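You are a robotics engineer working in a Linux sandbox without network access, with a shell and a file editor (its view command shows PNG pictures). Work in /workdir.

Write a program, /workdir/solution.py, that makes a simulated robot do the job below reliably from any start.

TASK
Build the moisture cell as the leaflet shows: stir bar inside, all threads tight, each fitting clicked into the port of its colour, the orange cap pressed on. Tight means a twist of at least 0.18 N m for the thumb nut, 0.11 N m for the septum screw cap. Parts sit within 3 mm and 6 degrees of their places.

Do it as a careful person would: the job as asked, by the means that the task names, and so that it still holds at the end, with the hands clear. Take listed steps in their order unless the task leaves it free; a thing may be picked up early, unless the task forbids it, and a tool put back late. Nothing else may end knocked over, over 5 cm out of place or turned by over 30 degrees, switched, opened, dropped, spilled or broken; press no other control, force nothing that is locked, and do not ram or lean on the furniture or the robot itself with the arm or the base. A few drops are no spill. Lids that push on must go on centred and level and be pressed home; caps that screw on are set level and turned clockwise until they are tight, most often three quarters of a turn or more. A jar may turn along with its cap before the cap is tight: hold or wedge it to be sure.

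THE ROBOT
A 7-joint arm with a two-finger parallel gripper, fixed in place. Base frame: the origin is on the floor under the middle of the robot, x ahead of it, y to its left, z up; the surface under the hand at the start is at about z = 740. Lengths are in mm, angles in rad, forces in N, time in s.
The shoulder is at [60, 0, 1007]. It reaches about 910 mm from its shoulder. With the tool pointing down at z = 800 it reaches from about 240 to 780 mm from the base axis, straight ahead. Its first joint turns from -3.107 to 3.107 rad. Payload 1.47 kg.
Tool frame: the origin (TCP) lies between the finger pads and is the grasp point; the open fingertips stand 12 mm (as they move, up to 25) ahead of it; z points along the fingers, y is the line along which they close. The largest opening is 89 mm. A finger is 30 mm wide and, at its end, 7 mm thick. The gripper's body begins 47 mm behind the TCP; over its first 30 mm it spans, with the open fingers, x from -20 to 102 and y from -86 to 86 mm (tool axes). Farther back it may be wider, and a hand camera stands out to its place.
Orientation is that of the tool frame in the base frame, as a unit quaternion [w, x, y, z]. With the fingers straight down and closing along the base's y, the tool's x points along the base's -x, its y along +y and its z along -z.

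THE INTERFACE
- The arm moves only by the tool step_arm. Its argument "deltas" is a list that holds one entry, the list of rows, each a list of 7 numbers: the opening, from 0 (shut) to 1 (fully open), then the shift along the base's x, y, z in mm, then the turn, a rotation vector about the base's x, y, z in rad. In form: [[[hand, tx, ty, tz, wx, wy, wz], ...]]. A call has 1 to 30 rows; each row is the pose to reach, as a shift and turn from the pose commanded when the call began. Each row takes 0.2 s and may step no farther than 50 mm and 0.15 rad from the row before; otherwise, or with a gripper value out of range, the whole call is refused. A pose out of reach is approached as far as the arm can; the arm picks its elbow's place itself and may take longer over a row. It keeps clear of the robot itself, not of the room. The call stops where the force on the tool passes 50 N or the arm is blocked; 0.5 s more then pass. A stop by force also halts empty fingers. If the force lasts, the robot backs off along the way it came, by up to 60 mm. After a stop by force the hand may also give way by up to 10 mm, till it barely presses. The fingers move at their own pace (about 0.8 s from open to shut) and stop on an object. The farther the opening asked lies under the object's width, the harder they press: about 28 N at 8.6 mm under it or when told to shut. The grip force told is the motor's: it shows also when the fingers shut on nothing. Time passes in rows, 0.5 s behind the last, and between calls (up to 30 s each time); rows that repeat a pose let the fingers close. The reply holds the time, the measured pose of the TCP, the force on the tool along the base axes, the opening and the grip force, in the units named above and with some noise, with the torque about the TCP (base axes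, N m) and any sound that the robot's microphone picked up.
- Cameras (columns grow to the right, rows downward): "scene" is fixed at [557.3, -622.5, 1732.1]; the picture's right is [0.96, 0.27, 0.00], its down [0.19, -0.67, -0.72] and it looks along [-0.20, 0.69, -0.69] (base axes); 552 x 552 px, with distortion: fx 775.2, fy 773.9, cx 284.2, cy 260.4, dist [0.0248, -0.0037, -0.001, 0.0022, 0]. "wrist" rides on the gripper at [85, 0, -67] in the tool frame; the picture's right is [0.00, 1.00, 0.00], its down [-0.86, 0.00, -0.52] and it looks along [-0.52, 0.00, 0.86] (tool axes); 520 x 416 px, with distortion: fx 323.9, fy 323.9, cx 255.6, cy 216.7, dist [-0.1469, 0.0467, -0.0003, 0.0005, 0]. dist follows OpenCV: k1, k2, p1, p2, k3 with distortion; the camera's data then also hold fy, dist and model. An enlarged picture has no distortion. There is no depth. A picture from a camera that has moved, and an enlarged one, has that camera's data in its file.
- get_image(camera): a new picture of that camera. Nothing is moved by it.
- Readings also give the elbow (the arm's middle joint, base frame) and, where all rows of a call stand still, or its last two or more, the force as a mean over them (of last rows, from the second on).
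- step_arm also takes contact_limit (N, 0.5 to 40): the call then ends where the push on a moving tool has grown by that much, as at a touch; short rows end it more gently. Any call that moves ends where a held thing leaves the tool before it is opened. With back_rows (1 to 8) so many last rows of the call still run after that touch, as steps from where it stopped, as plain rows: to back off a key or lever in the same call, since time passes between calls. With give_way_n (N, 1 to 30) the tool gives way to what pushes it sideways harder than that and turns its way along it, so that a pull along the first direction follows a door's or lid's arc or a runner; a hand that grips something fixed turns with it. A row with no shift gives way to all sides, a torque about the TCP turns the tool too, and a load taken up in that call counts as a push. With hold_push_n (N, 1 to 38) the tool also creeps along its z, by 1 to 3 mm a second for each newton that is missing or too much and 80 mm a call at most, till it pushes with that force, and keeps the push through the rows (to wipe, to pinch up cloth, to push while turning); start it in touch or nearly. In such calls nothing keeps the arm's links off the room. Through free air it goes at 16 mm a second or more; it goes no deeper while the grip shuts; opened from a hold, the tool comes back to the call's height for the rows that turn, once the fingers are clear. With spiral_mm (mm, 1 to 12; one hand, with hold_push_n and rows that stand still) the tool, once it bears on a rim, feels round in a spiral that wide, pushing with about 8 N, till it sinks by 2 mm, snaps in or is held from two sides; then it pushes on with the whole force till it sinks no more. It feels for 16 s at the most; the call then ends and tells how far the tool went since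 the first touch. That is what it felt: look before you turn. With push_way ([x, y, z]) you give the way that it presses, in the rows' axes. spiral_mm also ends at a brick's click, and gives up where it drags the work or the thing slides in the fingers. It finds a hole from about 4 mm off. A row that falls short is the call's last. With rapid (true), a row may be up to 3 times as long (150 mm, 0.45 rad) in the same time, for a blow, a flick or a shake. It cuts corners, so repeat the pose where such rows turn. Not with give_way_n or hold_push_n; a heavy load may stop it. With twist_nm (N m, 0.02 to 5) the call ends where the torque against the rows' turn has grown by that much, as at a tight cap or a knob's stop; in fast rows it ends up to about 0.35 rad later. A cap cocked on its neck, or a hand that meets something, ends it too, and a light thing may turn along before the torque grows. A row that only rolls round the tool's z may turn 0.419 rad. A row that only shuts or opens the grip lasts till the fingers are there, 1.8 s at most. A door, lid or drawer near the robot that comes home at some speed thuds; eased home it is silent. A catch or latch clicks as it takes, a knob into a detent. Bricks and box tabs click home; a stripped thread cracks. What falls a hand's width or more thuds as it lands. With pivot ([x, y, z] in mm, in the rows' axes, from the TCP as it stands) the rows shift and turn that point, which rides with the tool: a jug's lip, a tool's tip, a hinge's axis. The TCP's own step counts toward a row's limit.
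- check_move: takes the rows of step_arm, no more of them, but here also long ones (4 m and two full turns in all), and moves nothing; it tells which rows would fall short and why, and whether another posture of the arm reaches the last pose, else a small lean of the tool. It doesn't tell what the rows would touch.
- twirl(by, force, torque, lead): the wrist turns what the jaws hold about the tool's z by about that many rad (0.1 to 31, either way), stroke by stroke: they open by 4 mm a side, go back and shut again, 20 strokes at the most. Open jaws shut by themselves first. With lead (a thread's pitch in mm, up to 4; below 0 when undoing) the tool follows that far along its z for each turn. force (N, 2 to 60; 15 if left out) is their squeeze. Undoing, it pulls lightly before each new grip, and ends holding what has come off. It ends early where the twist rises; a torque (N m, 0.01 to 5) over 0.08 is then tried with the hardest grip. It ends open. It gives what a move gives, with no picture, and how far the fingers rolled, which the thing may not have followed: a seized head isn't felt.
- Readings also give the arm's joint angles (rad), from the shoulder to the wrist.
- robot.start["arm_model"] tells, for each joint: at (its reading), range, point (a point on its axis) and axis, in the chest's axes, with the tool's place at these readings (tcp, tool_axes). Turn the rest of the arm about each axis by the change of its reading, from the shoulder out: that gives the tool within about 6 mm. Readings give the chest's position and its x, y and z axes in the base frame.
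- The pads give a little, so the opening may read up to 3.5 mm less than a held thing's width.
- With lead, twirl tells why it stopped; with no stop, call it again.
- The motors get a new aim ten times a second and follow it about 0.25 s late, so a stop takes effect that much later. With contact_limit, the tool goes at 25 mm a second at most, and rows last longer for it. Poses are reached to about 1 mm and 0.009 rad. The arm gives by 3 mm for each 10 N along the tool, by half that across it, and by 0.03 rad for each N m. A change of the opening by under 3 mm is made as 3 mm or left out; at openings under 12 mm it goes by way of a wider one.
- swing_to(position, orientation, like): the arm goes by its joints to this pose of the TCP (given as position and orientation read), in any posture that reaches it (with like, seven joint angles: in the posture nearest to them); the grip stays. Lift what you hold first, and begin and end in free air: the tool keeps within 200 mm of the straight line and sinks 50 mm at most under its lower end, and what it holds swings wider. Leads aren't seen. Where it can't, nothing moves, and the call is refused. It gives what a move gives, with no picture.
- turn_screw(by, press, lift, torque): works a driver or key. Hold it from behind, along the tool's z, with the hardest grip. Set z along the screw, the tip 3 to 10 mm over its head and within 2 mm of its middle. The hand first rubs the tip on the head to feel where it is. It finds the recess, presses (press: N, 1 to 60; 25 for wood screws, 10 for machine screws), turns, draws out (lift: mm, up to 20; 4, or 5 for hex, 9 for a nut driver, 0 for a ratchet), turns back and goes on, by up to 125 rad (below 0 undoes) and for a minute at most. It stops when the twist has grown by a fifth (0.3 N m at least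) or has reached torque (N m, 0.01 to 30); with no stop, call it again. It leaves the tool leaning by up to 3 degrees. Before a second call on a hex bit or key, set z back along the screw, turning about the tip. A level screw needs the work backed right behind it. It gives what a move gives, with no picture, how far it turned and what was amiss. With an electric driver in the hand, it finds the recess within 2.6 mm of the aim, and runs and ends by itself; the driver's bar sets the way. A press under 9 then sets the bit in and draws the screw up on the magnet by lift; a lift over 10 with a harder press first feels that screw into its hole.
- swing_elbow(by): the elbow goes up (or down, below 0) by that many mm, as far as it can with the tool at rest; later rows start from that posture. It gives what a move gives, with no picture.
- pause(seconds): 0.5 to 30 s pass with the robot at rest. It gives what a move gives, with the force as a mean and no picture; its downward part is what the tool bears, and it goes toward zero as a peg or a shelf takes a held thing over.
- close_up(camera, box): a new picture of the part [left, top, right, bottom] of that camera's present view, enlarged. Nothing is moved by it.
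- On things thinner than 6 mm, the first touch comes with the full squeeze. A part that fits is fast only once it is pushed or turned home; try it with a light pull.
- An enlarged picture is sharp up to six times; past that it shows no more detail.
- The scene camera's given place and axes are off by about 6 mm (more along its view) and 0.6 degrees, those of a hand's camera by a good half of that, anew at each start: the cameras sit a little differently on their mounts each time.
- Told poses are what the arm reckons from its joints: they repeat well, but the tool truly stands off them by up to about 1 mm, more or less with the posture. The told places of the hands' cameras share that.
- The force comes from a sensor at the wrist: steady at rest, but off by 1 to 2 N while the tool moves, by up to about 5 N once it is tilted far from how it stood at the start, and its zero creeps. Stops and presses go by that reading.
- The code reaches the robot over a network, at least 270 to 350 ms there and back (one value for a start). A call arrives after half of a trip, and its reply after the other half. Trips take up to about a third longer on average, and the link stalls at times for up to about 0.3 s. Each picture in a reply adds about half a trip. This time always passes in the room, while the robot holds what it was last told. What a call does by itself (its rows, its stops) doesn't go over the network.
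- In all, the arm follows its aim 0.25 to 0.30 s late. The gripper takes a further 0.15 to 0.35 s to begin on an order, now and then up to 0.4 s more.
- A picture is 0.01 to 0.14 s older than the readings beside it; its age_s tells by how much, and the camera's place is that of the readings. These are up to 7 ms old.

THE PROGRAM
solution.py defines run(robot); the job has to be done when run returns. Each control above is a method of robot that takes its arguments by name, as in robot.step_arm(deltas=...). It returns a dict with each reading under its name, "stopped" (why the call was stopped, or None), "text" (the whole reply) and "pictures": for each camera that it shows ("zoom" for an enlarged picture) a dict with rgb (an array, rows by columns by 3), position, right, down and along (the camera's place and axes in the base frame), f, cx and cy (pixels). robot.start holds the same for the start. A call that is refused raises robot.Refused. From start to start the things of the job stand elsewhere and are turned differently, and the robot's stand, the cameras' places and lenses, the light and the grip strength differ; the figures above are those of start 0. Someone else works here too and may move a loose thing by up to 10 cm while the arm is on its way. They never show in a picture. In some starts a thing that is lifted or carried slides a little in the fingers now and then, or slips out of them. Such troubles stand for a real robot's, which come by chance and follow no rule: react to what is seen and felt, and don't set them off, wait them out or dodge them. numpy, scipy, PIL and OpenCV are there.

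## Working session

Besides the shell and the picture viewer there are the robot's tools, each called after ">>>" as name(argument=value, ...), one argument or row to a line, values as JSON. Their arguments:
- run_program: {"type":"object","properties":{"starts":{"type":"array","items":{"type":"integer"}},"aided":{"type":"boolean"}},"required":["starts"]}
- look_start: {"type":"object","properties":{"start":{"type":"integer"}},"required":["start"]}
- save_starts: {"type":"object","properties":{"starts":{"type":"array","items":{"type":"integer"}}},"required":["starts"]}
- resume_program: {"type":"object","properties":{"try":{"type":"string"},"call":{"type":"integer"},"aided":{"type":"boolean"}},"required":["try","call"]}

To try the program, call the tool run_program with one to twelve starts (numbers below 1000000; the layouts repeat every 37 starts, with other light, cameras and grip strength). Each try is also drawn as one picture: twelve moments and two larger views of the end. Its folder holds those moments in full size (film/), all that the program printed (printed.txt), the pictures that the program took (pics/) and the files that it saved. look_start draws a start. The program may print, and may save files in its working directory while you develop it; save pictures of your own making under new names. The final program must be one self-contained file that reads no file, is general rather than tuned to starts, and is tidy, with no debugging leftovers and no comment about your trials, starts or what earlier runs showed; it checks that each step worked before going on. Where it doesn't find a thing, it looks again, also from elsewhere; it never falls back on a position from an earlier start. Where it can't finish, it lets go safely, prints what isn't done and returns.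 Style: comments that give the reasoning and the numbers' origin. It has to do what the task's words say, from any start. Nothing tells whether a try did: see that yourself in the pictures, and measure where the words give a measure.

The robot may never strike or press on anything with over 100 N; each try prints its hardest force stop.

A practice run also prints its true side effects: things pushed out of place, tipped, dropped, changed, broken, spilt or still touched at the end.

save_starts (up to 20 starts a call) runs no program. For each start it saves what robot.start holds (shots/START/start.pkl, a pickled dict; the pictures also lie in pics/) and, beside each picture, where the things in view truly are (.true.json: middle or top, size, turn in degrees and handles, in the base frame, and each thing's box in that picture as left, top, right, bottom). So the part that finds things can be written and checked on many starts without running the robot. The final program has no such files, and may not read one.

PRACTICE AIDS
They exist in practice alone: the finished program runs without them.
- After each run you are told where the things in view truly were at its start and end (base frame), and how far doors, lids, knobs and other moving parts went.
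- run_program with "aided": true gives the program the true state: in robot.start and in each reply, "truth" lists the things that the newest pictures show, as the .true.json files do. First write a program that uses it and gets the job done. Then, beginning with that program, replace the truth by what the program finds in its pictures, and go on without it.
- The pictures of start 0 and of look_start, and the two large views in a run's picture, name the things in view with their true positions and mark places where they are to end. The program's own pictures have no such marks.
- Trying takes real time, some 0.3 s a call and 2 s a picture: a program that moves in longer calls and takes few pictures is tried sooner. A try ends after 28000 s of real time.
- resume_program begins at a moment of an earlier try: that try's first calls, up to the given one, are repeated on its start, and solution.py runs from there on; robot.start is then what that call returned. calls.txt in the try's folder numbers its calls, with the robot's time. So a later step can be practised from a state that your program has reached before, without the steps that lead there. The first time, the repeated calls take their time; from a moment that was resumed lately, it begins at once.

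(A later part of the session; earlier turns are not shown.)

```bash
cd /workdir; cat src/30_kit* src/50_bench*
```

```text
# ---------------------------------------------------------------- the kit
# Sizes are in mm, measured on the parts in calibrated close-ups. A part's z is its axis and
# its origin the middle of the end that is lowest in the finished cell.

class Kind:
    """A sort of thing.

    bands: its coloured faces, the most telling colour first.
    grip: width, lowest and highest point of the stretch that the pads may take.
    rests: the ways in which it is looked for on the bench.
    period: the turn about its axis after which it looks the same; 0 if it is round."""

    def __init__(self, name, solids, bands=(), grip=None, rests=('upright',), period=0.0):
        self.name, self.solids, self.grip, self.rests, self.period = name, solids, grip, rests, period
        self.skin = [np.concatenate(column) for column in zip(*bands)]
        corners = np.vstack([solid.corners() for solid in solids])
        self.hull = Block(*zip(corners.min(0), corners.max(0)))
        self.middle = self.hull.middle
        self.height = corners[:, 2].max()
        self.radius = np.abs(corners[:, :2]).max()
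        self.size = norm(self.hull.half)

    def extent(self, way):
        return max(solid.extent(way) for solid in self.solids)

    def placed(self, middle, R):
        return Pose(middle - R @ self.middle, R)


class Thing:
    """One object in the room; its pose is None while its place is unknown."""

    def __init__(self, kind, pose=None):
        self.kind, self.pose = kind, pose

    @property
    def middle(self):
        return self.pose(self.kind.middle)


def band(colour, first, last, at=(0, 0, 0)):
    """Spots of one colour on a round face that runs between two (height, radius)."""
    rings = np.linspace(first, last, 2 + int(math.dist(first, last) / 9))
    spots = np.array([heading(a) * r + UP * h + at for h, r in rings for a in np.arange(10) * math.pi / 5])
    return np.full(len(spots), colour), spots


def mark(h, r, x=0.0, y=0.0):
    """A circle that shows in pictures but hides nothing: the rim of a hole."""
    return Lathe([(h, r)], at=(x, y, 0), clear=True)


def stand(name, half_length, height, hole, hole_places):
    solids = [Block((-half_length, half_length), (-28, 28), (0, 3)),
              Block((-half_length, half_length), (-20, 20), (3, height))]
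    bands = [band('pale', (height, 12), (height, 15), EX * x) for x in (18 - half_length, half_length - 18)]
    return Kind(name, solids + [mark(height, hole, x) for x in hole_places], bands, period=math.pi)


PLUG = [(0, 3.3), (2, 5), (9, 5), (11, 5), (16, 5)]
PLUG_LENGTH = 16.0


def fitting(name, colour, tail=0.0, tail_radius=0.0, nub=False):
    """A ribbed head (16 across, 34 long) over a plug with a black ring, and a tail under that."""
    shape = PLUG + [(16, 8.05), (49, 8.05), (50, 7.1)] + ([(50, 4), (56, 4)] if nub else [])
    shape = ([(0, tail_radius), (tail, tail_radius)] if tail else []) + [(h + tail, r) for h, r in shape]
    bands = [band(colour, (tail + 19, 8.05), (tail + 47, 8.05)),
             band('light', (tail + 56, 2), (tail + 56, 1)) if nub else band(colour, (tail + 50, 5), (tail + 50, 2))]
    rests = ('racked', 'lying') if tail else ('lying', 'upright', 'inverted')
    return Kind(name, [Lathe(shape)], bands, (16.1, tail + 16, tail + 49), rests)


STUDS = [np.array([x, 20.0, 0.0]) for x in (-64, 64)]
BASE_TOP, STUD_SHOULDER, STUD_TOP = 35.0, 110.0, 129.2
BASE_SINK = 0.5  # a fit of the ring and the studs puts the base this much higher than a touch does
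BASE_MARKS = [Lathe([(BASE_TOP, 33.9), (45.5, 33.9)], [(BASE_TOP, 28.9), (43.5, 28.9), (45.5, 30.9)])] + [
    Lathe([(BASE_TOP, 5.95), (STUD_SHOULDER, 5.95), (STUD_SHOULDER, 2.95), (STUD_TOP - 1, 2.95), (STUD_TOP, 2)],
          at=stud) for stud in STUDS]
BASE = Kind('base', [Block((-85, 85), (-60, 60), (0, BASE_TOP - BASE_SINK)), Block((-101, 101), (-10, 10), (0, 3))]
            + BASE_MARKS, [band('blue', (45, 31), (45, 32))], period=2 * math.pi)

# The five ports stand on a circle of 28 mm, counter-clockwise from the side of the stud holes.
LID_TOP, PORT_TOP, NECK_TOP = 10.0, 18.0, 28.0
PORTS = {colour: heading(math.radians(90 + 72 * k)) * 28
         for k, colour in enumerate(('orange', 'black', 'green', 'yellow', 'blue'))}
LID = Kind('lid', [Block((-78, 78), (-50, 50), (0, LID_TOP)),
                   Lathe([(LID_TOP, 8), (NECK_TOP - 1, 8), (NECK_TOP, 7)], [(NECK_TOP - 1.2, 4.25), (NECK_TOP, 5.6)])]
           + [Lathe([(LID_TOP, 8.35), (PORT_TOP, 8.35)], [(PORT_TOP - 1.5, 5.05), (PORT_TOP, 6.65)], port)
              for port in PORTS.values()]
           + [mark(LID_TOP, 3.5, *stud[:2]) for stud in STUDS],
           [band(colour, (PORT_TOP, 7), (PORT_TOP, 7.2), PORTS[colour])
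            for colour in ('green', 'yellow', 'blue', 'orange', 'black')],
           (16, PORT_TOP - 0.2, NECK_TOP - 1), period=2 * math.pi)

GLASS_FLOOR = 4.0
ANY_WAY = ('upright', 'inverted', 'lying')
# The tilt of the axis in each rest. A tipped glass or septum rests on the edge of its foot and on its shoulder.
TILTS = {'upright': 0, 'racked': 0, 'tipped': 1.16, 'lying': math.pi / 2, 'inverted': math.pi}
# What shows through the glass is bent, so it counts as opaque; the rim at 49.7 is its blue line.
GLASS = Kind('glass cell', [Lathe([(0, 27), (16, 27), (34.2, 42), (49.7, 42), (72, 42)],
                                  [(6, 23.5), (17.8, 23.5), (34, 38.5), (72, 38.5)])],
             (), (84, 42.8, 72), ('upright', 'tipped', 'lying'))
# Many a bright edge looks like the bar, so the darker ground on all its sides counts as well.
BAR_GROUND = np.array([(0, y, h) for y in (-9, 9) for h in np.linspace(-3, 28, 7)] + [(0, 0, -6), (0, 0, 31)] * 3)
BAR = Kind('stir bar', [Lathe([(0.1, 1), (1.2, 2.9), (4, 4), (21, 4), (23.8, 2.9), (24.9, 1)], smooth=True)],
           [band('white', (3.5, 4), (21.5, 4)), (np.full(len(BAR_GROUND), 'dim'), BAR_GROUND)], (8, 3, 22), ('lying',))
RING = Kind('seal ring', [Lathe([(0, 46.5), (12, 46.5)], [(0, 43), (9, 43), (9, 38), (12, 38)])],
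            [band('brick', (12, 41), (12, 44))], (11.6, 4.8, 12))
NUT = Kind('thumb nut', [Lathe([(0, 7.75), (5, 7.75), (5, 13.05), (16, 13.05)], [(0, 3.3), (16, 3.3)])],
           [band('dark', (16, 10.5), (16, 6)), band('black', (7, 13.05), (14, 13.05)),
            band('dark', (5, 9), (5, 11))], (26.2, 6.8, 16), ANY_WAY)
SEPTUM = Kind('septum', [Lathe([(0, 3.5), (0.7, 4.2), (8, 4.2), (8, 7.5), (16, 7.5), (17, 6.5)])],
              [band('red', (10, 7.5), (15, 7.5)), band('red', (17, 5), (17, 2)), band('red', (2, 4.2), (7, 4.2))],
              (15, 8, 16), ANY_WAY + ('tipped',))
SCREW_CAP = Kind('septum screw cap', [Lathe([(0, 12), (20.5, 12)], [(0, 8.5), (18, 8.5), (18, 4), (20.5, 4)])],
                 [band('light', (20.5, 9.5), (20.5, 6.5)), band('grey', (3, 12), (18, 12)),
                  band('black', (20.5, 2), (20.5, 1))], (24.2, 3.8, 20.5), ANY_WAY)
TUBE = Kind('drying tube', [Lathe(PLUG + [(16, 10.5), (32, 10.5), (66, 10.35)]), mark(66, 8.55)],
            [band('orange', (19, 10.5), (29, 10.5)), band('light', (36, 10.35), (62, 10.35))],
            (20.8, 16, 66), ('lying', 'upright', 'inverted'))
SIEVE = Kind('sieve cartridge', [Lathe([(0.8, 8), (5.8, 8), (51.8, 8), (56.8, 8)])],
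             [band('tan', (9, 8), (49, 8)), band('tan', (56.8, 5.5), (56.8, 2))], (16, 46.5, 57), ('upright', 'lying'))
CAP = Kind('orange cap', [Lathe([(0, 13.5), (25, 13.5)])],
           [band('orange', (3, 13.5), (22, 13.5)), band('orange', (25, 11), (25, 3))], (27, 3.8, 25), ANY_WAY)
STOPPER = fitting('port stopper', 'yellow')
ELECTRODE = fitting('electrode', 'black', 36, 3, nub=True)
DRAIN = fitting('drain tube', 'green', 36, 2)
DOSER = fitting('dosing tip', 'blue', 36, 2)

# In the order in which they are looked for: what is found can't be mistaken for a later, plainer part.
PARTS = [LID, RING, DRAIN, DOSER, ELECTRODE, STOPPER, TUBE, CAP, SIEVE, SEPTUM, GLASS, NUT, NUT, SCREW_CAP, BAR]

RACK_TOP = 64.0
STANDS = [stand('rack', 81, RACK_TOP, 8, ()), stand('stopper stand', 66, 28, 5.65, (-30, 30)),
          stand('septum stand', 56, 14, 4.8, (-25, 25)), stand('sieve stand', 28.5, 26, 8.75, (0,))]

# The leaflet is a board 420 wide whose top leans 145 back at a height of 265; its origin is the
# middle of its foot. As an obstacle it is a flight of steps that encloses the board and its prop.
LEAFLET_LEAN = Pose((0, 0, 0), turn(-EX * math.atan2(145, 265)))
LEAFLET_FACE = [Block((-210.5, 210.5), (0, 1), (0, 302))]
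LEAFLET = Kind('leaflet', [Block((-212, 212), (h * 145 / 265 - 2, 192), (0, h + 19)) for h in range(0, 265, 19)])


# ---------------------------------------------------------------- the bench and moving over it

BENCH_LEVEL = 740.0


@functools.cache
def husk(kind):
    """Points on the outside of a part, for keeping it clear of other things while it is carried."""
    return np.vstack([solid.edges(np.array([1e4, 0, 0]), 6)[0] for solid in kind.solids])


class Bench:
    """What is known to stand where."""

    def __init__(self, shoulder):
        self.level = BENCH_LEVEL
        self.base, self.leaflet = Thing(BASE), Thing(LEAFLET)
        self.stands = [Thing(kind) for kind in STANDS]
        self.parts = [Thing(kind) for kind in PARTS]
        self.column = Thing(Kind('robot', [Lathe([(-400, 100), (80, 100)])]), Pose(shoulder))

    def things(self):
        every = [self.base, self.leaflet, self.column, *self.stands, *self.parts]
        return [thing for thing in every if thing.pose is not None]

    def part(self, kind):
        return next(thing for thing in self.parts if thing.kind is kind)

    def gaps(self, points, need, skip=(), enough=40.0):
        """The gaps between balls (centres, radii) and all things but those to skip, up to `enough`."""
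        need = np.broadcast_to(need, points.shape[:-1]).ravel()
        cloud = points.reshape(-1, 3)
        gaps = np.full(len(cloud), float(enough))
        for thing in self.things():
            if thing in skip:
                continue
            reach = thing.kind.size + need.max() + enough
            k = np.flatnonzero(np.abs(cloud[:, 0] - thing.middle[0]) < reach)
            k = k[np.abs(cloud[k, 1] - thing.middle[1]) < reach]
            if len(k):
                own = thing.pose.local(cloud[k])
                near = thing.kind.hull.distance(own) - need[k] < gaps[k]
                k, own = k[near], own[near]
            for solid in thing.kind.solids if len(k) else ():
                gaps[k] = np.minimum(gaps[k], solid.distance(own) - need[k])
        return gaps.reshape(points.shape[:-1])

    def room(self, points, need, skip=()):
        return float(self.gaps(points, need, skip).min())

    def shapes(self, skip=()):
        return [(thing.kind.solids, thing.pose) for thing in self.things() if thing not in skip]

    def screens(self, eye, point, radius, skip=()):
        """The things that may hide a ball from the eye."""
        line, need = np.linspace(point, eye, 40), np.linspace(radius, 0, 40) + 5
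        return [(thing.kind.solids, thing.pose) for thing in self.things() if thing not in skip
                and (thing.kind.hull.distance(thing.pose.local(line)) < need).any()]

    def resting(self, kind, rest, point, yaw):
        """The pose of a thing that rests on the bench, or in the rack, with its middle over a point."""
        R = turn(UP * yaw) @ turn(EY * TILTS[rest])
        origin = RACK_TOP - kind.grip[1] if rest == 'racked' else 0 if rest == 'upright' else kind.extent(-R[2])
        return kind.placed([*point[:2], self.level + origin + R[2] @ kind.middle], R)


class Pilot:
    """Takes the hand, and what it carries, from place to place without touching anything."""

    def __init__(self, arm, bench):
        self.arm, self.bench, self.linkage = arm, bench, arm.linkage
        self.carried, self.seat = None, None  # the thing in the hand, and its pose in tool axes
        self.blocked = []  # tool poses on the way to which the hand has met something unforeseen

    def gap(self, tool, q=None, width=None):
        """The least gap between the arm, with its load, and the bench or anything on it."""
        points, need = hand_points(round(self.arm.width if width is None else width))
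        if self.carried:
            load = self.seat(husk(self.carried.kind))
            points, need = np.vstack([points, load]), np.concatenate([need, np.zeros(len(load))])
        points = tool(points)
        gap = min(self.bench.room(points, need, (self.carried,)), np.min(points[:, 2] - need) - self.bench.level)
        return gap if q is None else min(gap, self.limb_gap(q))

    def limb_gap(self, q):
        points, need = self.linkage.limbs(q)
        return min(self.bench.room(points, need, (self.carried, self.bench.column)),
                   np.min(points[:, 2] - need) - self.bench.level)

    def clear_way(self, a, b, margin):
        """Whether the straight way between two postures keeps a margin (mm) all along."""
        # No point of the hand moves by more than these many mm for each radian of a joint.
        length = np.abs(b - a) @ [800, 800, 500, 600, 250, 280, 130]
        return all(self.gap(self.linkage.pose(q), q) >= margin
                   for q in np.linspace(a, b, math.ceil(length / 45) + 2))

    def raised(self, q, lift):
        """The posture with the tool lifted, and drawn in if it is far out; None if there is none."""
        tool = self.linkage.pose(q)
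        inward = unit((self.linkage.shoulder - tool.p) * [1, 1, 0])
        postures, awkward = self.linkage.inverse([tool.shifted(UP * lift + inward * pull) for pull in (0, 50, 110)], q)
        return next((posture for posture, cost in zip(postures, awkward) if cost < np.inf), None)

    def headroom(self, tool, margin, width=None):
        """How far the tool has to rise to have a margin all round."""
        return next((lift for lift in range(0, 200, 15) if self.gap(tool.shifted(UP * lift), None, width) >= margin), 0)

    def rise(self, lift):
        if lift and (stopped := self.arm.shift(UP * lift)):
            raise Trouble(f'the hand stopped on its way up ({stopped})')

    def set_jaws(self, opening):
        """Opens or shuts the empty fingers, higher up if they have no room for that here."""
        self.rise(max(self.headroom(self.arm.pose, 8, width) for width in np.linspace(self.arm.width, opening, 4)))
        self.arm.grip(opening)

    def travel(self, goal, posture):
        """Rises straight up till it is clear, swings over, and sinks straight down to the goal.

        It ends in the posture for the goal that is nearest to the one given."""
        arm = self.arm
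        (posture,), _ = self.linkage.inverse([goal], posture)
        if norm(self.linkage.pose(posture).p - goal.p) > 3:
            raise Trouble('a pose is out of reach')
        self.rise(self.headroom(arm.pose, 24))
        drop = self.headroom(goal, 24)
        start, end = arm.posture, self.raised(posture, drop) if drop else posture
        for a, b in itertools.pairwise(self.route(start, posture if end is None else end)):
            # Short swings stay near the way that was checked.
            count = math.ceil(np.max(np.abs(b - a) / [0.9, 0.8, 1.0, 1.0, 1.5, 1.2, 3.2]))
            for q in np.linspace(a, b, count + 1)[1:]:
                if stopped := arm.swing(q):
                    raise Trouble(f'the arm stopped on its way ({stopped})')
        if norm(goal.p - arm.pose.p) > 2 and (stopped := arm.move(goal)):
            raise Trouble(f'the hand stopped on its way down ({stopped})')

    def route(self, start, end):
        """Postures from start to end between which the arm can swing freely."""
        margin = min(20, *(self.gap(self.linkage.pose(q), q) - 3 for q in (start, end)))
        lifts = (0, 70, 140, 240)
        lifted = functools.cache(lambda k, lift: self.raised((start, end)[k], lift))
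        for first, last in sorted(itertools.product(lifts, lifts), key=sum):
            stops = [start] + [lifted(k, lift) for k, lift in enumerate((first, last)) if lift] + [end]
            if all(q is not None for q in stops) and all(
                    self.clear_way(a, b, margin) for a, b in itertools.pairwise(stops)):
                return stops
        raise Trouble('no clear way was found')

    def go_to_any(self, poses):
        """Goes to the easiest of some tool poses, the earlier ones preferred; tells if one was reached."""
        postures, awkward = self.linkage.inverse(poses)
        for k in np.argsort(awkward + 0.4 * np.arange(len(poses))):
            if awkward[k] < 5 and self.gap(poses[k], postures[k]) > 15:
                with contextlib.suppress(Trouble):
                    self.travel(poses[k], postures[k])
                    return True
        return False
```

```bash
cd /workdir; cat src/40_arm* src/60_finding*
```

```text
# ---------------------------------------------------------------- the arm

FULL_OPEN = 89.0


class Trouble(Exception):
    """A step went wrong in a way that a fresh attempt may mend."""


def tips_ahead(width):
    """How far the fingertips stand ahead of the TCP: they swing on 55 mm links, from 12 to 25."""
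    return math.sqrt(55 ** 2 - (width / 2 - 8.9) ** 2) - 30


def tool_down(p, yaw, pitch=0.0):
    """Fingers down, the camera's side towards `yaw`; a pitch swings the fingers towards that side."""
    return Pose(p, np.column_stack([heading(yaw), heading(yaw - math.pi / 2), -UP]) @ turn(EY * pitch))


def finger_solids(width):
    tip = tips_ahead(width)
    return [block for side in (-1, 1) for block in (
        Block((-16.5, 16.5), (side * width / 2, side * (width / 2 + 9)), (tip - 45, tip)),
        Block((-16.5, 16.5), (side * (width / 2 + 6), side * (width / 2 + 16)), (tip - 62, tip - 14)),
        Block((-14, 14), (side * (width / 2 + 6), side * (width / 2 + 40)), (tip - 72, tip - 48)))]


def lattice(x, y, z, spacing):
    """Points on the faces of a box."""
    axes = [np.linspace(a, b, max(2, math.ceil(abs(b - a) / spacing) + 1)) for a, b in (x, y, z)]
    points = np.array(list(itertools.product(*axes)))
    return points[((points == points[0]) | (points == points[-1])).any(1)]


# Body, camera, camera bracket and the box on the far side, in tool axes.
HAND_BODY = [((-21, 21), (-50, 50), (-85, -47)), ((-34, 34), (-50, 50), (-155, -95)), ((68, 108), (-15, 15), (-100, -54)),
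             ((35, 68), (-7, 7), (-140, -100)), ((-64, -30), (-21, 21), (-137, -82))]


@functools.cache
def hand_points(width, tight=False):
    """Points on the hand at an opening (whole mm), each with the room that it needs round it.

    For tight places the margins are smaller, and the points closer so that no stud slips between them."""
    tip, points, room = tips_ahead(width), [], []
    for rise in (0, 3, 7, 12, 18, 25, 33, 42, 52, 61):
        # A finger is 7 mm thick at its end and thickens towards its joint; its corners are rounded.
        half = 12.5 if rise == 0 else 15.5
        ring = lattice((-half, half), (width / 2, width / 2 + 7 + 0.42 * rise), (0, 0), 4.5)[::2]
        ring = ring[(np.abs(ring[:, 0]) == half) | (ring[:, 1] == ring[0, 1]) | (ring[:, 1] == ring[-1, 1])
                    | (rise == 0)]
        points.append(ring + UP * (tip - rise))
        room.append(np.full(len(ring), (0.5 + 0.05 * rise) * (0.4 if tight else 1)))
    joint, elbow = np.array([0, width / 2 + 33, tip - 61]), np.array([0, 58 + 0.33 * width, -52 - 0.3 * width])
    link = np.array([joint + (elbow - joint) * t + EX * x for t in np.linspace(0, 1, 6) for x in (-8, 0, 8)])
    finger = np.vstack(points + [link])
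    room = np.concatenate(room + [np.full(len(link), 5.0 if tight else 7.0)])
    body = np.vstack([lattice(*spans, 7.5 if tight else 13) for spans in HAND_BODY])
    return (np.vstack([finger, finger * [1, -1, 1], body]),
            np.concatenate([room, room, np.full(len(body), 3.0 if tight else 7.0)]))


class Linkage:
    """The arm's joints as robot.start describes them; all methods take many postures at once."""

    def __init__(self, start):
        model, chest = start['arm_model'], np.array(start['chest position'])
        self.at = np.array(model['at'])
        self.low, self.high = np.array(model['range']).T
        self.points, self.axes = np.array(model['point']) + chest, unit(model['axis'])
        self.tool = Pose(model['tcp'] + chest, Rotation.from_matrix(np.transpose(model['tool_axes'])).as_matrix())
        self.shoulder = self.points[1]
        # Past these bends the hand would come near the forearm.
        self.low[5], self.high[5] = max(self.low[5], -1.5), min(self.high[5], 2.3)
        self.shunned = []  # postures to which the robot has refused to swing

    def forward(self, q):
        """Tool axes and places, and the joints' points and axes."""
        R, p = np.tile(np.eye(3), (len(q), 1, 1)), np.zeros((len(q), 3))
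        points, axes = [], []
        for k, (point, axis) in enumerate(zip(self.points, self.axes)):
            points.append(R @ point + p)
            axes.append(R @ axis)
            K, a = np.cross(np.eye(3), axis), (q[:, k] - self.at[k])[:, None, None]
            R = R @ (np.eye(3) + np.sin(a) * K + (1 - np.cos(a)) * (K @ K))
            p = points[-1] - R @ point
        return R @ self.tool.R, R @ self.tool.p + p, np.stack(points, 1), np.stack(axes, 1)

    def inverse(self, poses, seed=None):
        """Elbow-up postures for tool poses, and how awkward each is (infinite if out of reach)."""
        want_R, want_p = np.array([pose.R for pose in poses]), np.array([pose.p for pose in poses])
        if seed is None:
            wrist = want_p - 240 * want_R[:, :, 2] - self.shoulder
            q = np.tile([0, 0, 0, 1.7, 0, 1.3, 0.0], (len(poses), 1))
            q[:, 0] = np.arctan2(wrist[:, 1], wrist[:, 0])
            # Roll the hand as it would be rolled after standing the wanted pose upright.
            level = [shortest_turn(pose.axis, -UP) @ pose.R[:, 0] for pose in poses]
            q[:, 6] = wrap(q[:, 0] - [bearing(x) for x in level])
            q[:, 5] -= 1.2 * (want_R[:, :2, 2] * unit(wrist[:, :2])).sum(1)
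        else:
            q = np.tile(np.array(seed, float), (len(poses), 1))
        for k in range(45):
            q = np.clip(q, self.low + 0.06, self.high - 0.06)
            R, p, points, axes = self.forward(q)
            # Lengths count in units of 300 mm, to weigh about as much as angles.
            miss = np.hstack([(want_p - p) / 300, Rotation.from_matrix(want_R @ R.transpose(0, 2, 1)).as_rotvec()])
            J = np.concatenate([np.cross(axes, p[:, None] - points) / 300, axes], 2).transpose(0, 2, 1)
            wish = (np.maximum(self.low + 0.35 - q, 0) - np.maximum(q - self.high + 0.35, 0)) * 0.8
            if seed is None:
                wish[:, 2] -= 0.25 * q[:, 2]
            wish *= k < 35
            grown = J @ J.transpose(0, 2, 1) + np.eye(6) * (0.02 if k < 12 else 0.001)
            step = wish + (J.transpose(0, 2, 1) @ np.linalg.solve(grown, miss[..., None] - J @ wish[..., None]))[..., 0]
            q = q + step * np.minimum(1, 0.4 / np.maximum(np.abs(step).max(1, keepdims=True), 1e-9))
        room = np.minimum(q - self.low, self.high - q).min(1)
        weakest = np.linalg.svd(J, compute_uv=False)[:, -1]
        # Awkward are joints near their ends, a stretched arm, and an elbow far back where no camera sees it.
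        awkward = (8 * np.maximum(0.4 - room, 0) + 25 * np.maximum(0.22 - weakest, 0) + 0.3 * q[:, 2] ** 2
                   + 0.2 * q[:, 4] ** 2 + 6 * np.maximum(-0.55 - q[:, 1], 0))
        for posture in self.shunned:
            awkward += 6 * (np.abs(q - posture)[:, :6].max(1) < 0.25)
        return q, np.where((np.abs(miss).max(1) < 1e-3) & (room > 0.05) & (q[:, 3] > 0.6), awkward, np.inf)

    def pose(self, q):
        R, p, _, _ = self.forward(np.array([q]))
        return Pose(p[0], R[0])

    def give(self, q):
        """How far (mm, rad) the tool yields to each N and N m: as the robot's data say, and by another
        1.2 mrad for each N m on a joint. The joints' share sends a tool that is pushed up outward as well."""
        R, p, points, axes = (a[0] for a in self.forward(np.array([q])))
        J = np.hstack([np.cross(axes, p - points) / 1000, axes]).T
        wrist = linalg.block_diag(R @ np.diag([0.15, 0.15, 0.3]) @ R.T, 0.03 * np.eye(3))
        return wrist + np.diag([1.2] * 3 + [0.0012] * 3) @ J @ J.T

    def limbs(self, q):
        """Balls that enclose the wrist, the forearm and the elbow: centres and radii."""
        R, p, points, _ = (a[0] for a in self.forward(np.array([q])))
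        wrist = [p - R[:, 2] * back for back in (170, 210, 250)]
        forearm = np.linspace(points[5], points[3], 8)
        return np.vstack([wrist, forearm]), np.array([52] * 3 + [62, 62] + [75] * 6)


class Arm:
    """The robot's controls in terms of poses."""

    def __init__(self, robot):
        self.robot, self.reading = robot, robot.start
        self.linkage = Linkage(robot.start)
        self.opening = min(FULL_OPEN, self.reading['width'] + 0.5)
        self.lens = View(robot.start['pictures']['wrist'])
        self.camera_in_tool = self.linkage.tool.inverse() * self.lens.told
        self.mount = Pose()
        self.zero = np.zeros(6)
        self.clicked = False  # whether a click has been heard since this was last reset

    def call(self, control, **arguments):
        try:
            reply = getattr(self.robot, control)(**arguments)
        except self.robot.Refused as refusal:
            raise Trouble(f'{control} was refused: {refusal}') from refusal
        if 'position' in reply:
            self.reading = reply
        self.clicked |= any(line.startswith('heard') and ('snap' in line or 'click' in line)
                            for line in reply['text'].splitlines())
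        return reply

    @property
    def pose(self):
        w, x, y, z = self.reading['orientation']
        return Pose(self.reading['position'], Rotation.from_quat([x, y, z, w]).as_matrix())

    @property
    def posture(self):
        return np.array(self.reading['joint angles'])

    @property
    def width(self):
        return self.reading['width']

    @property
    def wrench(self):
        """Force and torque on the tool, over what the sensor read when it was last known to be free."""
        return np.array([*self.reading.get('mean force', self.reading['wrist_force']), *self.reading['torque']]) - self.zero

    def tare(self):
        self.zero = self.zero + self.wrench

    def rows(self, steps, **options):
        """Runs rows of (shift, turn) from the commanded pose; gives why it stopped, or None."""
        hand = self.opening / FULL_OPEN
        return self.call('step_arm', deltas=[[[hand, *map(float, step)] for step in steps]], **options)['stopped']

    def shift(self, shift, rotvec=(0, 0, 0), stride=30.0, **options):
        """A straight move by so much, `stride` mm a row."""
        move = np.concatenate([shift, rotvec])
        count = max(1, math.ceil(norm(shift) / stride), math.ceil(norm(rotvec) / 0.12))
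        for first in range(0, count, 30):
            stopped = self.rows([move * (k + 1) / count for k in range(min(30, count - first))], **options)
            if stopped:
                return stopped
        return None

    def move(self, pose, stride=30.0, **options):
        now = self.pose
        return self.shift(pose.p - now.p, rotvec_of(pose.R @ now.R.T), stride, **options)

    def settle(self, pose, point=(0, 0, 0), within=0.4):
        """Nudges the tool till a point that rides with it stands over its place.

        Each move ends some 0.3 mm off at random, so small misses are averaged rather than chased."""
        for count in (2, 3, 4):
            miss = pose(point) - self.pose(point)
            if norm(miss * [1, 1, 0.4]) < within * count / 2:
                break
            self.shift(miss if norm(miss) > 1.4 else miss / count)

    def bear(self, force, point):
        """Moves the commanded pose so that the tool pushes straight down through a point with a force."""
        wanted = force * np.concatenate([UP, np.cross(point - self.pose.p, UP) / 1000])
        move = self.linkage.give(self.posture) @ (self.wrench - wanted)
        self.shift(move[:3], move[3:], stride=4.0)

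    def grip(self, opening):
        self.opening = float(np.clip(opening, 0, FULL_OPEN))
        self.rows(np.zeros((2, 6)))

    def swing(self, q, splits=2):
        """Goes to a posture by the joints. A refused swing is halved: its way may have sagged too far."""
        pose = self.linkage.pose(q)
        x, y, z, w = Rotation.from_matrix(pose.R).as_quat().tolist()
        try:
            return self.call('swing_to', position=pose.p.tolist(), orientation=[w, x, y, z], like=q.tolist())['stopped']
        except Trouble:
            if not splits:
                self.linkage.shunned.append(q)
                raise
        return self.swing((self.posture + q) / 2, splits - 1) or self.swing(q, splits - 1)

    def camera_at(self, tool):
        return tool * self.camera_in_tool * self.mount

    def viewpoint(self, point, distance, yaw, pitch=0.0):
        """The tool pose that has a point on the camera's axis, at a distance."""
        camera = self.camera_at(tool_down((0, 0, 0), yaw, pitch))
        return tool_down(point - camera.axis * distance - camera.p, yaw, pitch)

    def look(self, points=None, border=0.0):
        """A picture of the hand camera, enlarged to frame some points with a border (mm) if given."""
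        if points is None:
            picture = self.call('get_image', camera='wrist')['pictures']['wrist']
        else:
            camera, size = self.camera_at(self.pose), self.lens.size
            pixels = self.lens.project(np.atleast_2d(points), camera)
            pad = border * self.lens.focal[0] / max(camera.local(np.atleast_2d(points))[:, 2].mean(), 50)
            # Beyond six times an enlargement shows no more detail.
            half = size / 2 * np.clip(((np.ptp(pixels, axis=0) + 2 * pad) / size).max(), 1 / 6, 1)
            centre = np.clip((pixels.min(0) + pixels.max(0)) / 2, half, size - half)
            box = np.round([*(centre - half), *(centre + half)]).astype(int).tolist()
            picture = self.call('close_up', camera='wrist', box=box)['pictures']['zoom']
        # The camera's told place and the tool's differ by a millimetre or so; all is reckoned from the tool's.
        view = View(picture)
        view.tool = Pose(self.pose.p, view.told.R @ self.camera_in_tool.R.T)
        view.told = view.tool * self.camera_in_tool
        view.camera = view.told * self.mount
        view.fingers = [(finger_solids(self.width), view.tool)]
        return view


# ---------------------------------------------------------------- finding things

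LEVEL_MOVES = freedoms([EX, EY], [UP])


def peaks(image, size):
    """The pixels where spots about `size` across stand out from their surroundings, clearest first."""
    spots = cv2.GaussianBlur(image, (0, 0), size / 2.8) - 0.8 * cv2.GaussianBlur(image, (0, 0), size)
    rows, columns = np.nonzero((spots >= cv2.dilate(spots, np.ones((int(size * 0.7) | 1,) * 2))) & (spots > 0.015))
    return [np.array([columns[k], rows[k]], float) for k in np.argsort(-spots[rows, columns])[:60]]


def yaws_of(kind, rest):
    """Turns to try, so close that the ends of the thing are never over 3 mm off."""
    period, arm = (2 * math.pi, kind.height / 2) if rest in ('lying', 'tipped') else (kind.period, kind.radius)
    return np.linspace(0, period, max(1, math.ceil(period * arm / 6)), endpoint=False)


def attitudes(kind):
    """Orientations in which a part may have come to rest, so close that its ends are never over 7 mm off."""
    step = float(np.clip(10 / kind.size, 0.2, 0.4))
    steepest = 0.7 if kind in (LID, RING) else math.pi / 2 if kind in (BAR, SIEVE) else math.pi
    tilts = [turn(heading(way) * tilt) for tilt in np.linspace(0, steepest, math.ceil(steepest / step) + 1)
             for way in np.linspace(0, 2 * math.pi, max(1, round(2 * math.pi * math.sin(tilt) / step)), endpoint=False)]
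    return [tilt @ turn(UP * spin) for tilt in tilts for spin in np.arange(0, kind.period or step, step)], step


def vote(views, kind, turns, points, grain):
    """For each of some orientations, the score and the pose at that one of some points where all views
    together show the thing best."""
    centre, found = points.mean(0), []
    offsets = [view.project(points) - view.project(centre) for view in views]
    radii = [np.abs(offset).max() / view.scale(centre) + 2 * grain for view, offset in zip(views, offsets)]
    cells = {}
    for R in turns:
        total = 0
        for k, view in enumerate(views):
            scores, shrink, share = score_map(view, kind.solids, kind.skin, kind.placed(centre, R), radii[k], grain)
            if k not in cells:
                cells[k] = (np.round(offsets[k] / shrink).astype(int) + len(scores) // 2) @ [1, len(scores)]
            total = total + scores.ravel()[cells[k]] * min(1, share / 0.6)
        found.append((float(total.max()) / len(views), kind.placed(points[total.argmax()], R)))
    return sorted(found, key=lambda pair: -pair[0])


def calibrate(views, base):
    """The hand camera's true place on its mount, and the base's pose, from views of its ring and studs."""
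    mount_moves, base_moves = freedoms(np.eye(3), np.eye(3) / 10), freedoms(np.eye(3), [UP])
    apparent = []
    for view in views:
        view.camera = view.told
        # The told camera is off by up to 12 mm, so each view first finds the base for itself.
        guesses = [base.shifted(view.camera.axis * depth) for depth in (-8, 0, 8)]
        pose, _ = search(view, BASE_MARKS, None, guesses, 25, 0.8)
        apparent.append(fit([view], BASE_MARKS, pose, base_moves, (3, 2, 1, 0.6))[0])

    def unpack(x):
        return nudged(Pose(), mount_moves, x[:6], np.zeros(3)), nudged(base, base_moves, x[6:], base.p)

    x = np.zeros(10)
    for reach, softness in ((0.8, 30), (1.5, 0.6), (1.0, 0.6), (0.6, 0.6), (0.4, 0.6)):
        pairs = [match_edges(view, BASE_MARKS, pose, reach) for view, pose in zip(views, apparent)]

        def misfit(y):
            mount, pose = unpack(y)
            return np.concatenate([((view.project(pose(points), view.told * mount) - found) * normals).sum(1)
                                   / view.scale(base.p) for view, (points, found, normals, _) in zip(views, pairs)])

        weights = np.concatenate([pair[3] for pair in pairs])
        for soft in (softness, 0.6):
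            x = solve(misfit, x, weights, soft, np.full(10, 0.01))
        mount, pose = unpack(x)
        apparent = [pose] * len(views)
        for view in views:
            view.camera = view.told * mount
    return mount, pose, float(np.average(np.abs(misfit(x)) < 0.6, weights=weights + 0.1))


class Finder:
    """Finds things in wide pictures of the bench."""

    def __init__(self, bench):
        self.bench = bench
        self.area = None  # the outline of the bench top

    def find_base(self, view):
        """The base shows as a blue ring, 68 mm across; the turn comes from its block and studs."""
        best, best_score, level = None, 0.3, self.bench.level
        blobs, count = ndimage.label(ndimage.binary_dilation(view.shade('blue') > 0.3))
        for rows, columns in ndimage.find_objects(blobs):
            point = view.at_height([(columns.start + columns.stop) / 2, (rows.start + rows.stop) / 2], level + 40)
            if 50 < (columns.stop - columns.start) / view.scale(point) < 100:
                poses = [upright([*point[:2], level], yaw) for yaw in np.radians(np.arange(0, 360, 5))]
                pose, score = search(view, BASE.solids, None, poses, 8)
                if score > best_score:
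                    best, best_score = fit([view], BASE.solids, pose, LEVEL_MOVES, (5, 3, 2))[0], score
        return best

    def find_leaflet(self, views):
        """The leaflet stands behind the base and faces it."""
        base = self.bench.base.pose
        view = min(views, key=lambda view: norm((view.eye - base.p)[:2]))
        pose = base * upright([0, 200, 0]) * LEAFLET_LEAN
        for radius, span in ((130, 0.5), (45, 0.15), (12, 0.04)):
            poses = [pose.turned(turn(UP * yaw), pose.p) for yaw in np.linspace(-span, span, 25)]
            pose, _ = search(view, LEAFLET_FACE, None, poses, radius, radius / 25)
        self.bench.leaflet.pose = fit(views, LEAFLET_FACE, pose, LEVEL_MOVES, (4, 2))[0] * LEAFLET_LEAN.inverse()

    def find_area(self, views):
        """Outlines the bench: the patches of plain ground that reach up to the base."""
        base = self.bench.base.pose
        cells = base(np.moveaxis(np.mgrid[-700:700:4, -400:400:4, 0:1], 0, -1)[:, :, 0])
        votes = np.zeros(cells.shape[:2])
        for view in views:
            pixels = view.project(cells)
            u, v = np.moveaxis(np.clip(np.round(pixels), 0, view.size - 1).astype(int), -1, 0)
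            _, saturation, brightness = np.moveaxis(view.hsv(1)[v, u], -1, 0)
            open_view = view.shows(pixels) & ~view.covered(view.fingers + self.bench.shapes(), 6)[v, u]
            votes += open_view * np.where((saturation < 0.1) & (np.abs(brightness - 1) < 0.22), 1, -1)
        patches, _ = ndimage.label(ndimage.binary_opening(votes > 0, iterations=3))
        beside_base = patches[np.linalg.norm(cells - base.p, axis=-1) < 220]
        top = np.isin(patches, beside_base[beside_base > 0])
        self.area = cv2.boxPoints(cv2.minAreaRect(cells[top][:, :2].astype(np.float32)))

    def inside(self, point):
        """How far (mm) a point lies inside the bench's edge."""
        return cv2.pointPolygonTest(self.area, tuple(map(float, point[:2])), True)

    def seeds(self, views, kind):
        """Places worth trying, as (view, point): unexplained spots of the kind's colour and size."""
        size = 2 * min(kind.hull.half[:2])
        z = self.bench.level + min(kind.height, 3 * size)
        found = []
        for view in views:
            image = np.maximum(view.slopes(1).max(0) - 0.15, 0)
            if kind.skin:
                image = image * cv2.dilate(view.shade(kind.skin[0][0]), np.ones((3, 3)))
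            image = image * ~view.covered(view.fingers + self.bench.shapes(self.holders(kind)), 2.5)
            scale = view.scale(view.at_height(view.centre, z))
            points = [view.at_height(pixel, z) for pixel in peaks(image, min(size, 16 if kind is LID else 99) * scale)]
            found += [(view, point) for point in points if self.inside(point) > 0][:6 if kind.period else 12]
        return found

    def holders(self, kind):
        """The things that may take up the same place: the rack and what stands in it."""
        rack = self.bench.stands[0]
        if kind is rack.kind:
            return [part for part in self.bench.parts if 'racked' in part.kind.rests]
        return [rack] if 'racked' in kind.rests else []

    def find(self, thing, views, rests):
        """Looks for a thing in some views, and sets its pose if it is there. Gives the likeliest pose, if any."""
        kind, size = thing.kind, thing.kind.size

        def screen(point):
            for view in views:
                view.screens = self.bench.screens(view.eye, point, size)

        for view in views:
            view.discount(self.bench.shapes(self.holders(kind)))
        rough = []
        for (view, point), rest in itertools.product(self.seeds(views, kind), rests):
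            screen(point)
            poses = [self.bench.resting(kind, rest, point, self.bench.base.pose.yaw + yaw) for yaw in yaws_of(kind, rest)]
            rough.append(search(view, kind.solids, kind.skin, poses, 6 + 0.55 * size, size / 30))
        best, best_score = None, 0.15
        for pose, _ in sorted(rough, key=lambda found: -found[1])[:4 + 2 * len(rests)]:
            screen(pose(kind.middle))
            pose, _ = fit(views, kind.solids, pose, LEVEL_MOVES, (3, 2, 1.5))
            score = evidence(views, kind.solids, kind.skin, pose)
            if score > best_score and self.plausible(kind, pose):
                best, best_score = pose, score
        if best:
            # A part that lies close to another thing has lost some edges along with that thing's.
            for view in views:
                view.discount([])
            screen(best(kind.middle))
            best_score = evidence(views, kind.solids, kind.skin, best)
        # Clear glass, and parts that stand half hidden in the rack, show fewer of their edges.
        thing.pose = best if best_score > (0.25 if kind is GLASS or 'racked' in rests else 0.35) else None
        note('find', kind.name, best_score)
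        return best

    def find_fallen(self, thing, views, point, radius):
        """Looks for a part that may rest on or against other things, any way up, within a radius of a point."""
        bench, kind = self.bench, thing.kind
        grain, (turns, step) = float(np.clip(kind.size / 18, 1, 2.5)), attitudes(kind)
        across = np.arange(-radius, radius + 1, 2 * grain)
        heights = np.arange(min(kind.hull.half), 150, 2 * grain) + bench.level
        points = np.stack(np.meshgrid(point[0] + across, point[1] + across, heights), -1).reshape(-1, 3)
        gaps = np.minimum(bench.gaps(points, 0, self.holders(kind), kind.size + 1), points[:, 2] - bench.level)
        # Its middle is neither inside another thing nor farther from all than its own size.
        points = points[(gaps > 2) & (gaps < kind.size) & ((points[:, 2] < bench.level + 50 + kind.size) | (gaps < 15))]
        for view in views:
            view.discount(bench.shapes(self.holders(kind)))
            view.screens = []
        rough = []
        for _, pose in vote(views, kind, turns, points, grain):
            if len(rough) < 8 and all(norm(pose(kind.middle) - other(kind.middle)) > 8
                                      or angle_between(pose.axis, other.axis) > 2 * step for other in rough):
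                rough.append(pose)
        best, best_score = None, 0.0
        for pose in rough:
            pose, score = self.refine(kind, views, pose, step / 2, grain / 2)
            if score > best_score and self.plausible(kind, pose):
                best, best_score = pose, score
        note('fallen', kind.name, best_score, best and (best(kind.middle), best.axis))
        thing.pose = best if best_score > 0.2 else None

    def refine(self, kind, views, pose, step, grain):
        """Fits a rough pose with all its freedoms, and lays it flat if it nearly is; gives it with its score."""
        middle, axes = pose(kind.middle), pose.R.T[:3 if kind.period else 2]
        for view in views:
            view.screens = self.bench.screens(view.eye, middle, kind.size + 10)
        turns = [turn(np.array(x) @ axes) @ pose.R for x in itertools.product((-step, 0, step), repeat=len(axes))]
        points = middle + np.array(list(itertools.product(range(-6, 7), repeat=3))) * 1.6 * grain
        pose = vote(views, kind, turns, points, grain)[0][1]
        pose, share = fit(views, kind.solids, pose, freedoms(np.eye(3), axes), (3 * grain, 1.5, 1.0, 0.6, 0.4))
        middle = pose(kind.middle)
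        for rest in kind.rests:
            flat = self.bench.resting(kind, rest, middle, bearing(pose.axis) if leans(pose) else pose.yaw)
            if angle_between(flat.axis, pose.axis) < 2.5 / kind.size and abs(flat(kind.middle)[2] - middle[2]) < 1.5:
                pose, share = fit(views, kind.solids, flat, LEVEL_MOVES)
                break
        return pose, math.sqrt(share * evidence(views, kind.solids, kind.skin, pose, 0.8))

    def plausible(self, kind, pose):
        """Whether a thing could be there: on the bench, and in no other thing."""
        middle, skip = pose(kind.middle), self.holders(kind)
        return (self.inside(middle) > -12 and self.bench.room(pose(husk(kind)), 0, skip) > -2.5
                and self.bench.room(middle[None], 0, skip) > 2.5
                and pose.p[2] - kind.extent(-pose.R[2]) > self.bench.level - 2.5)
```

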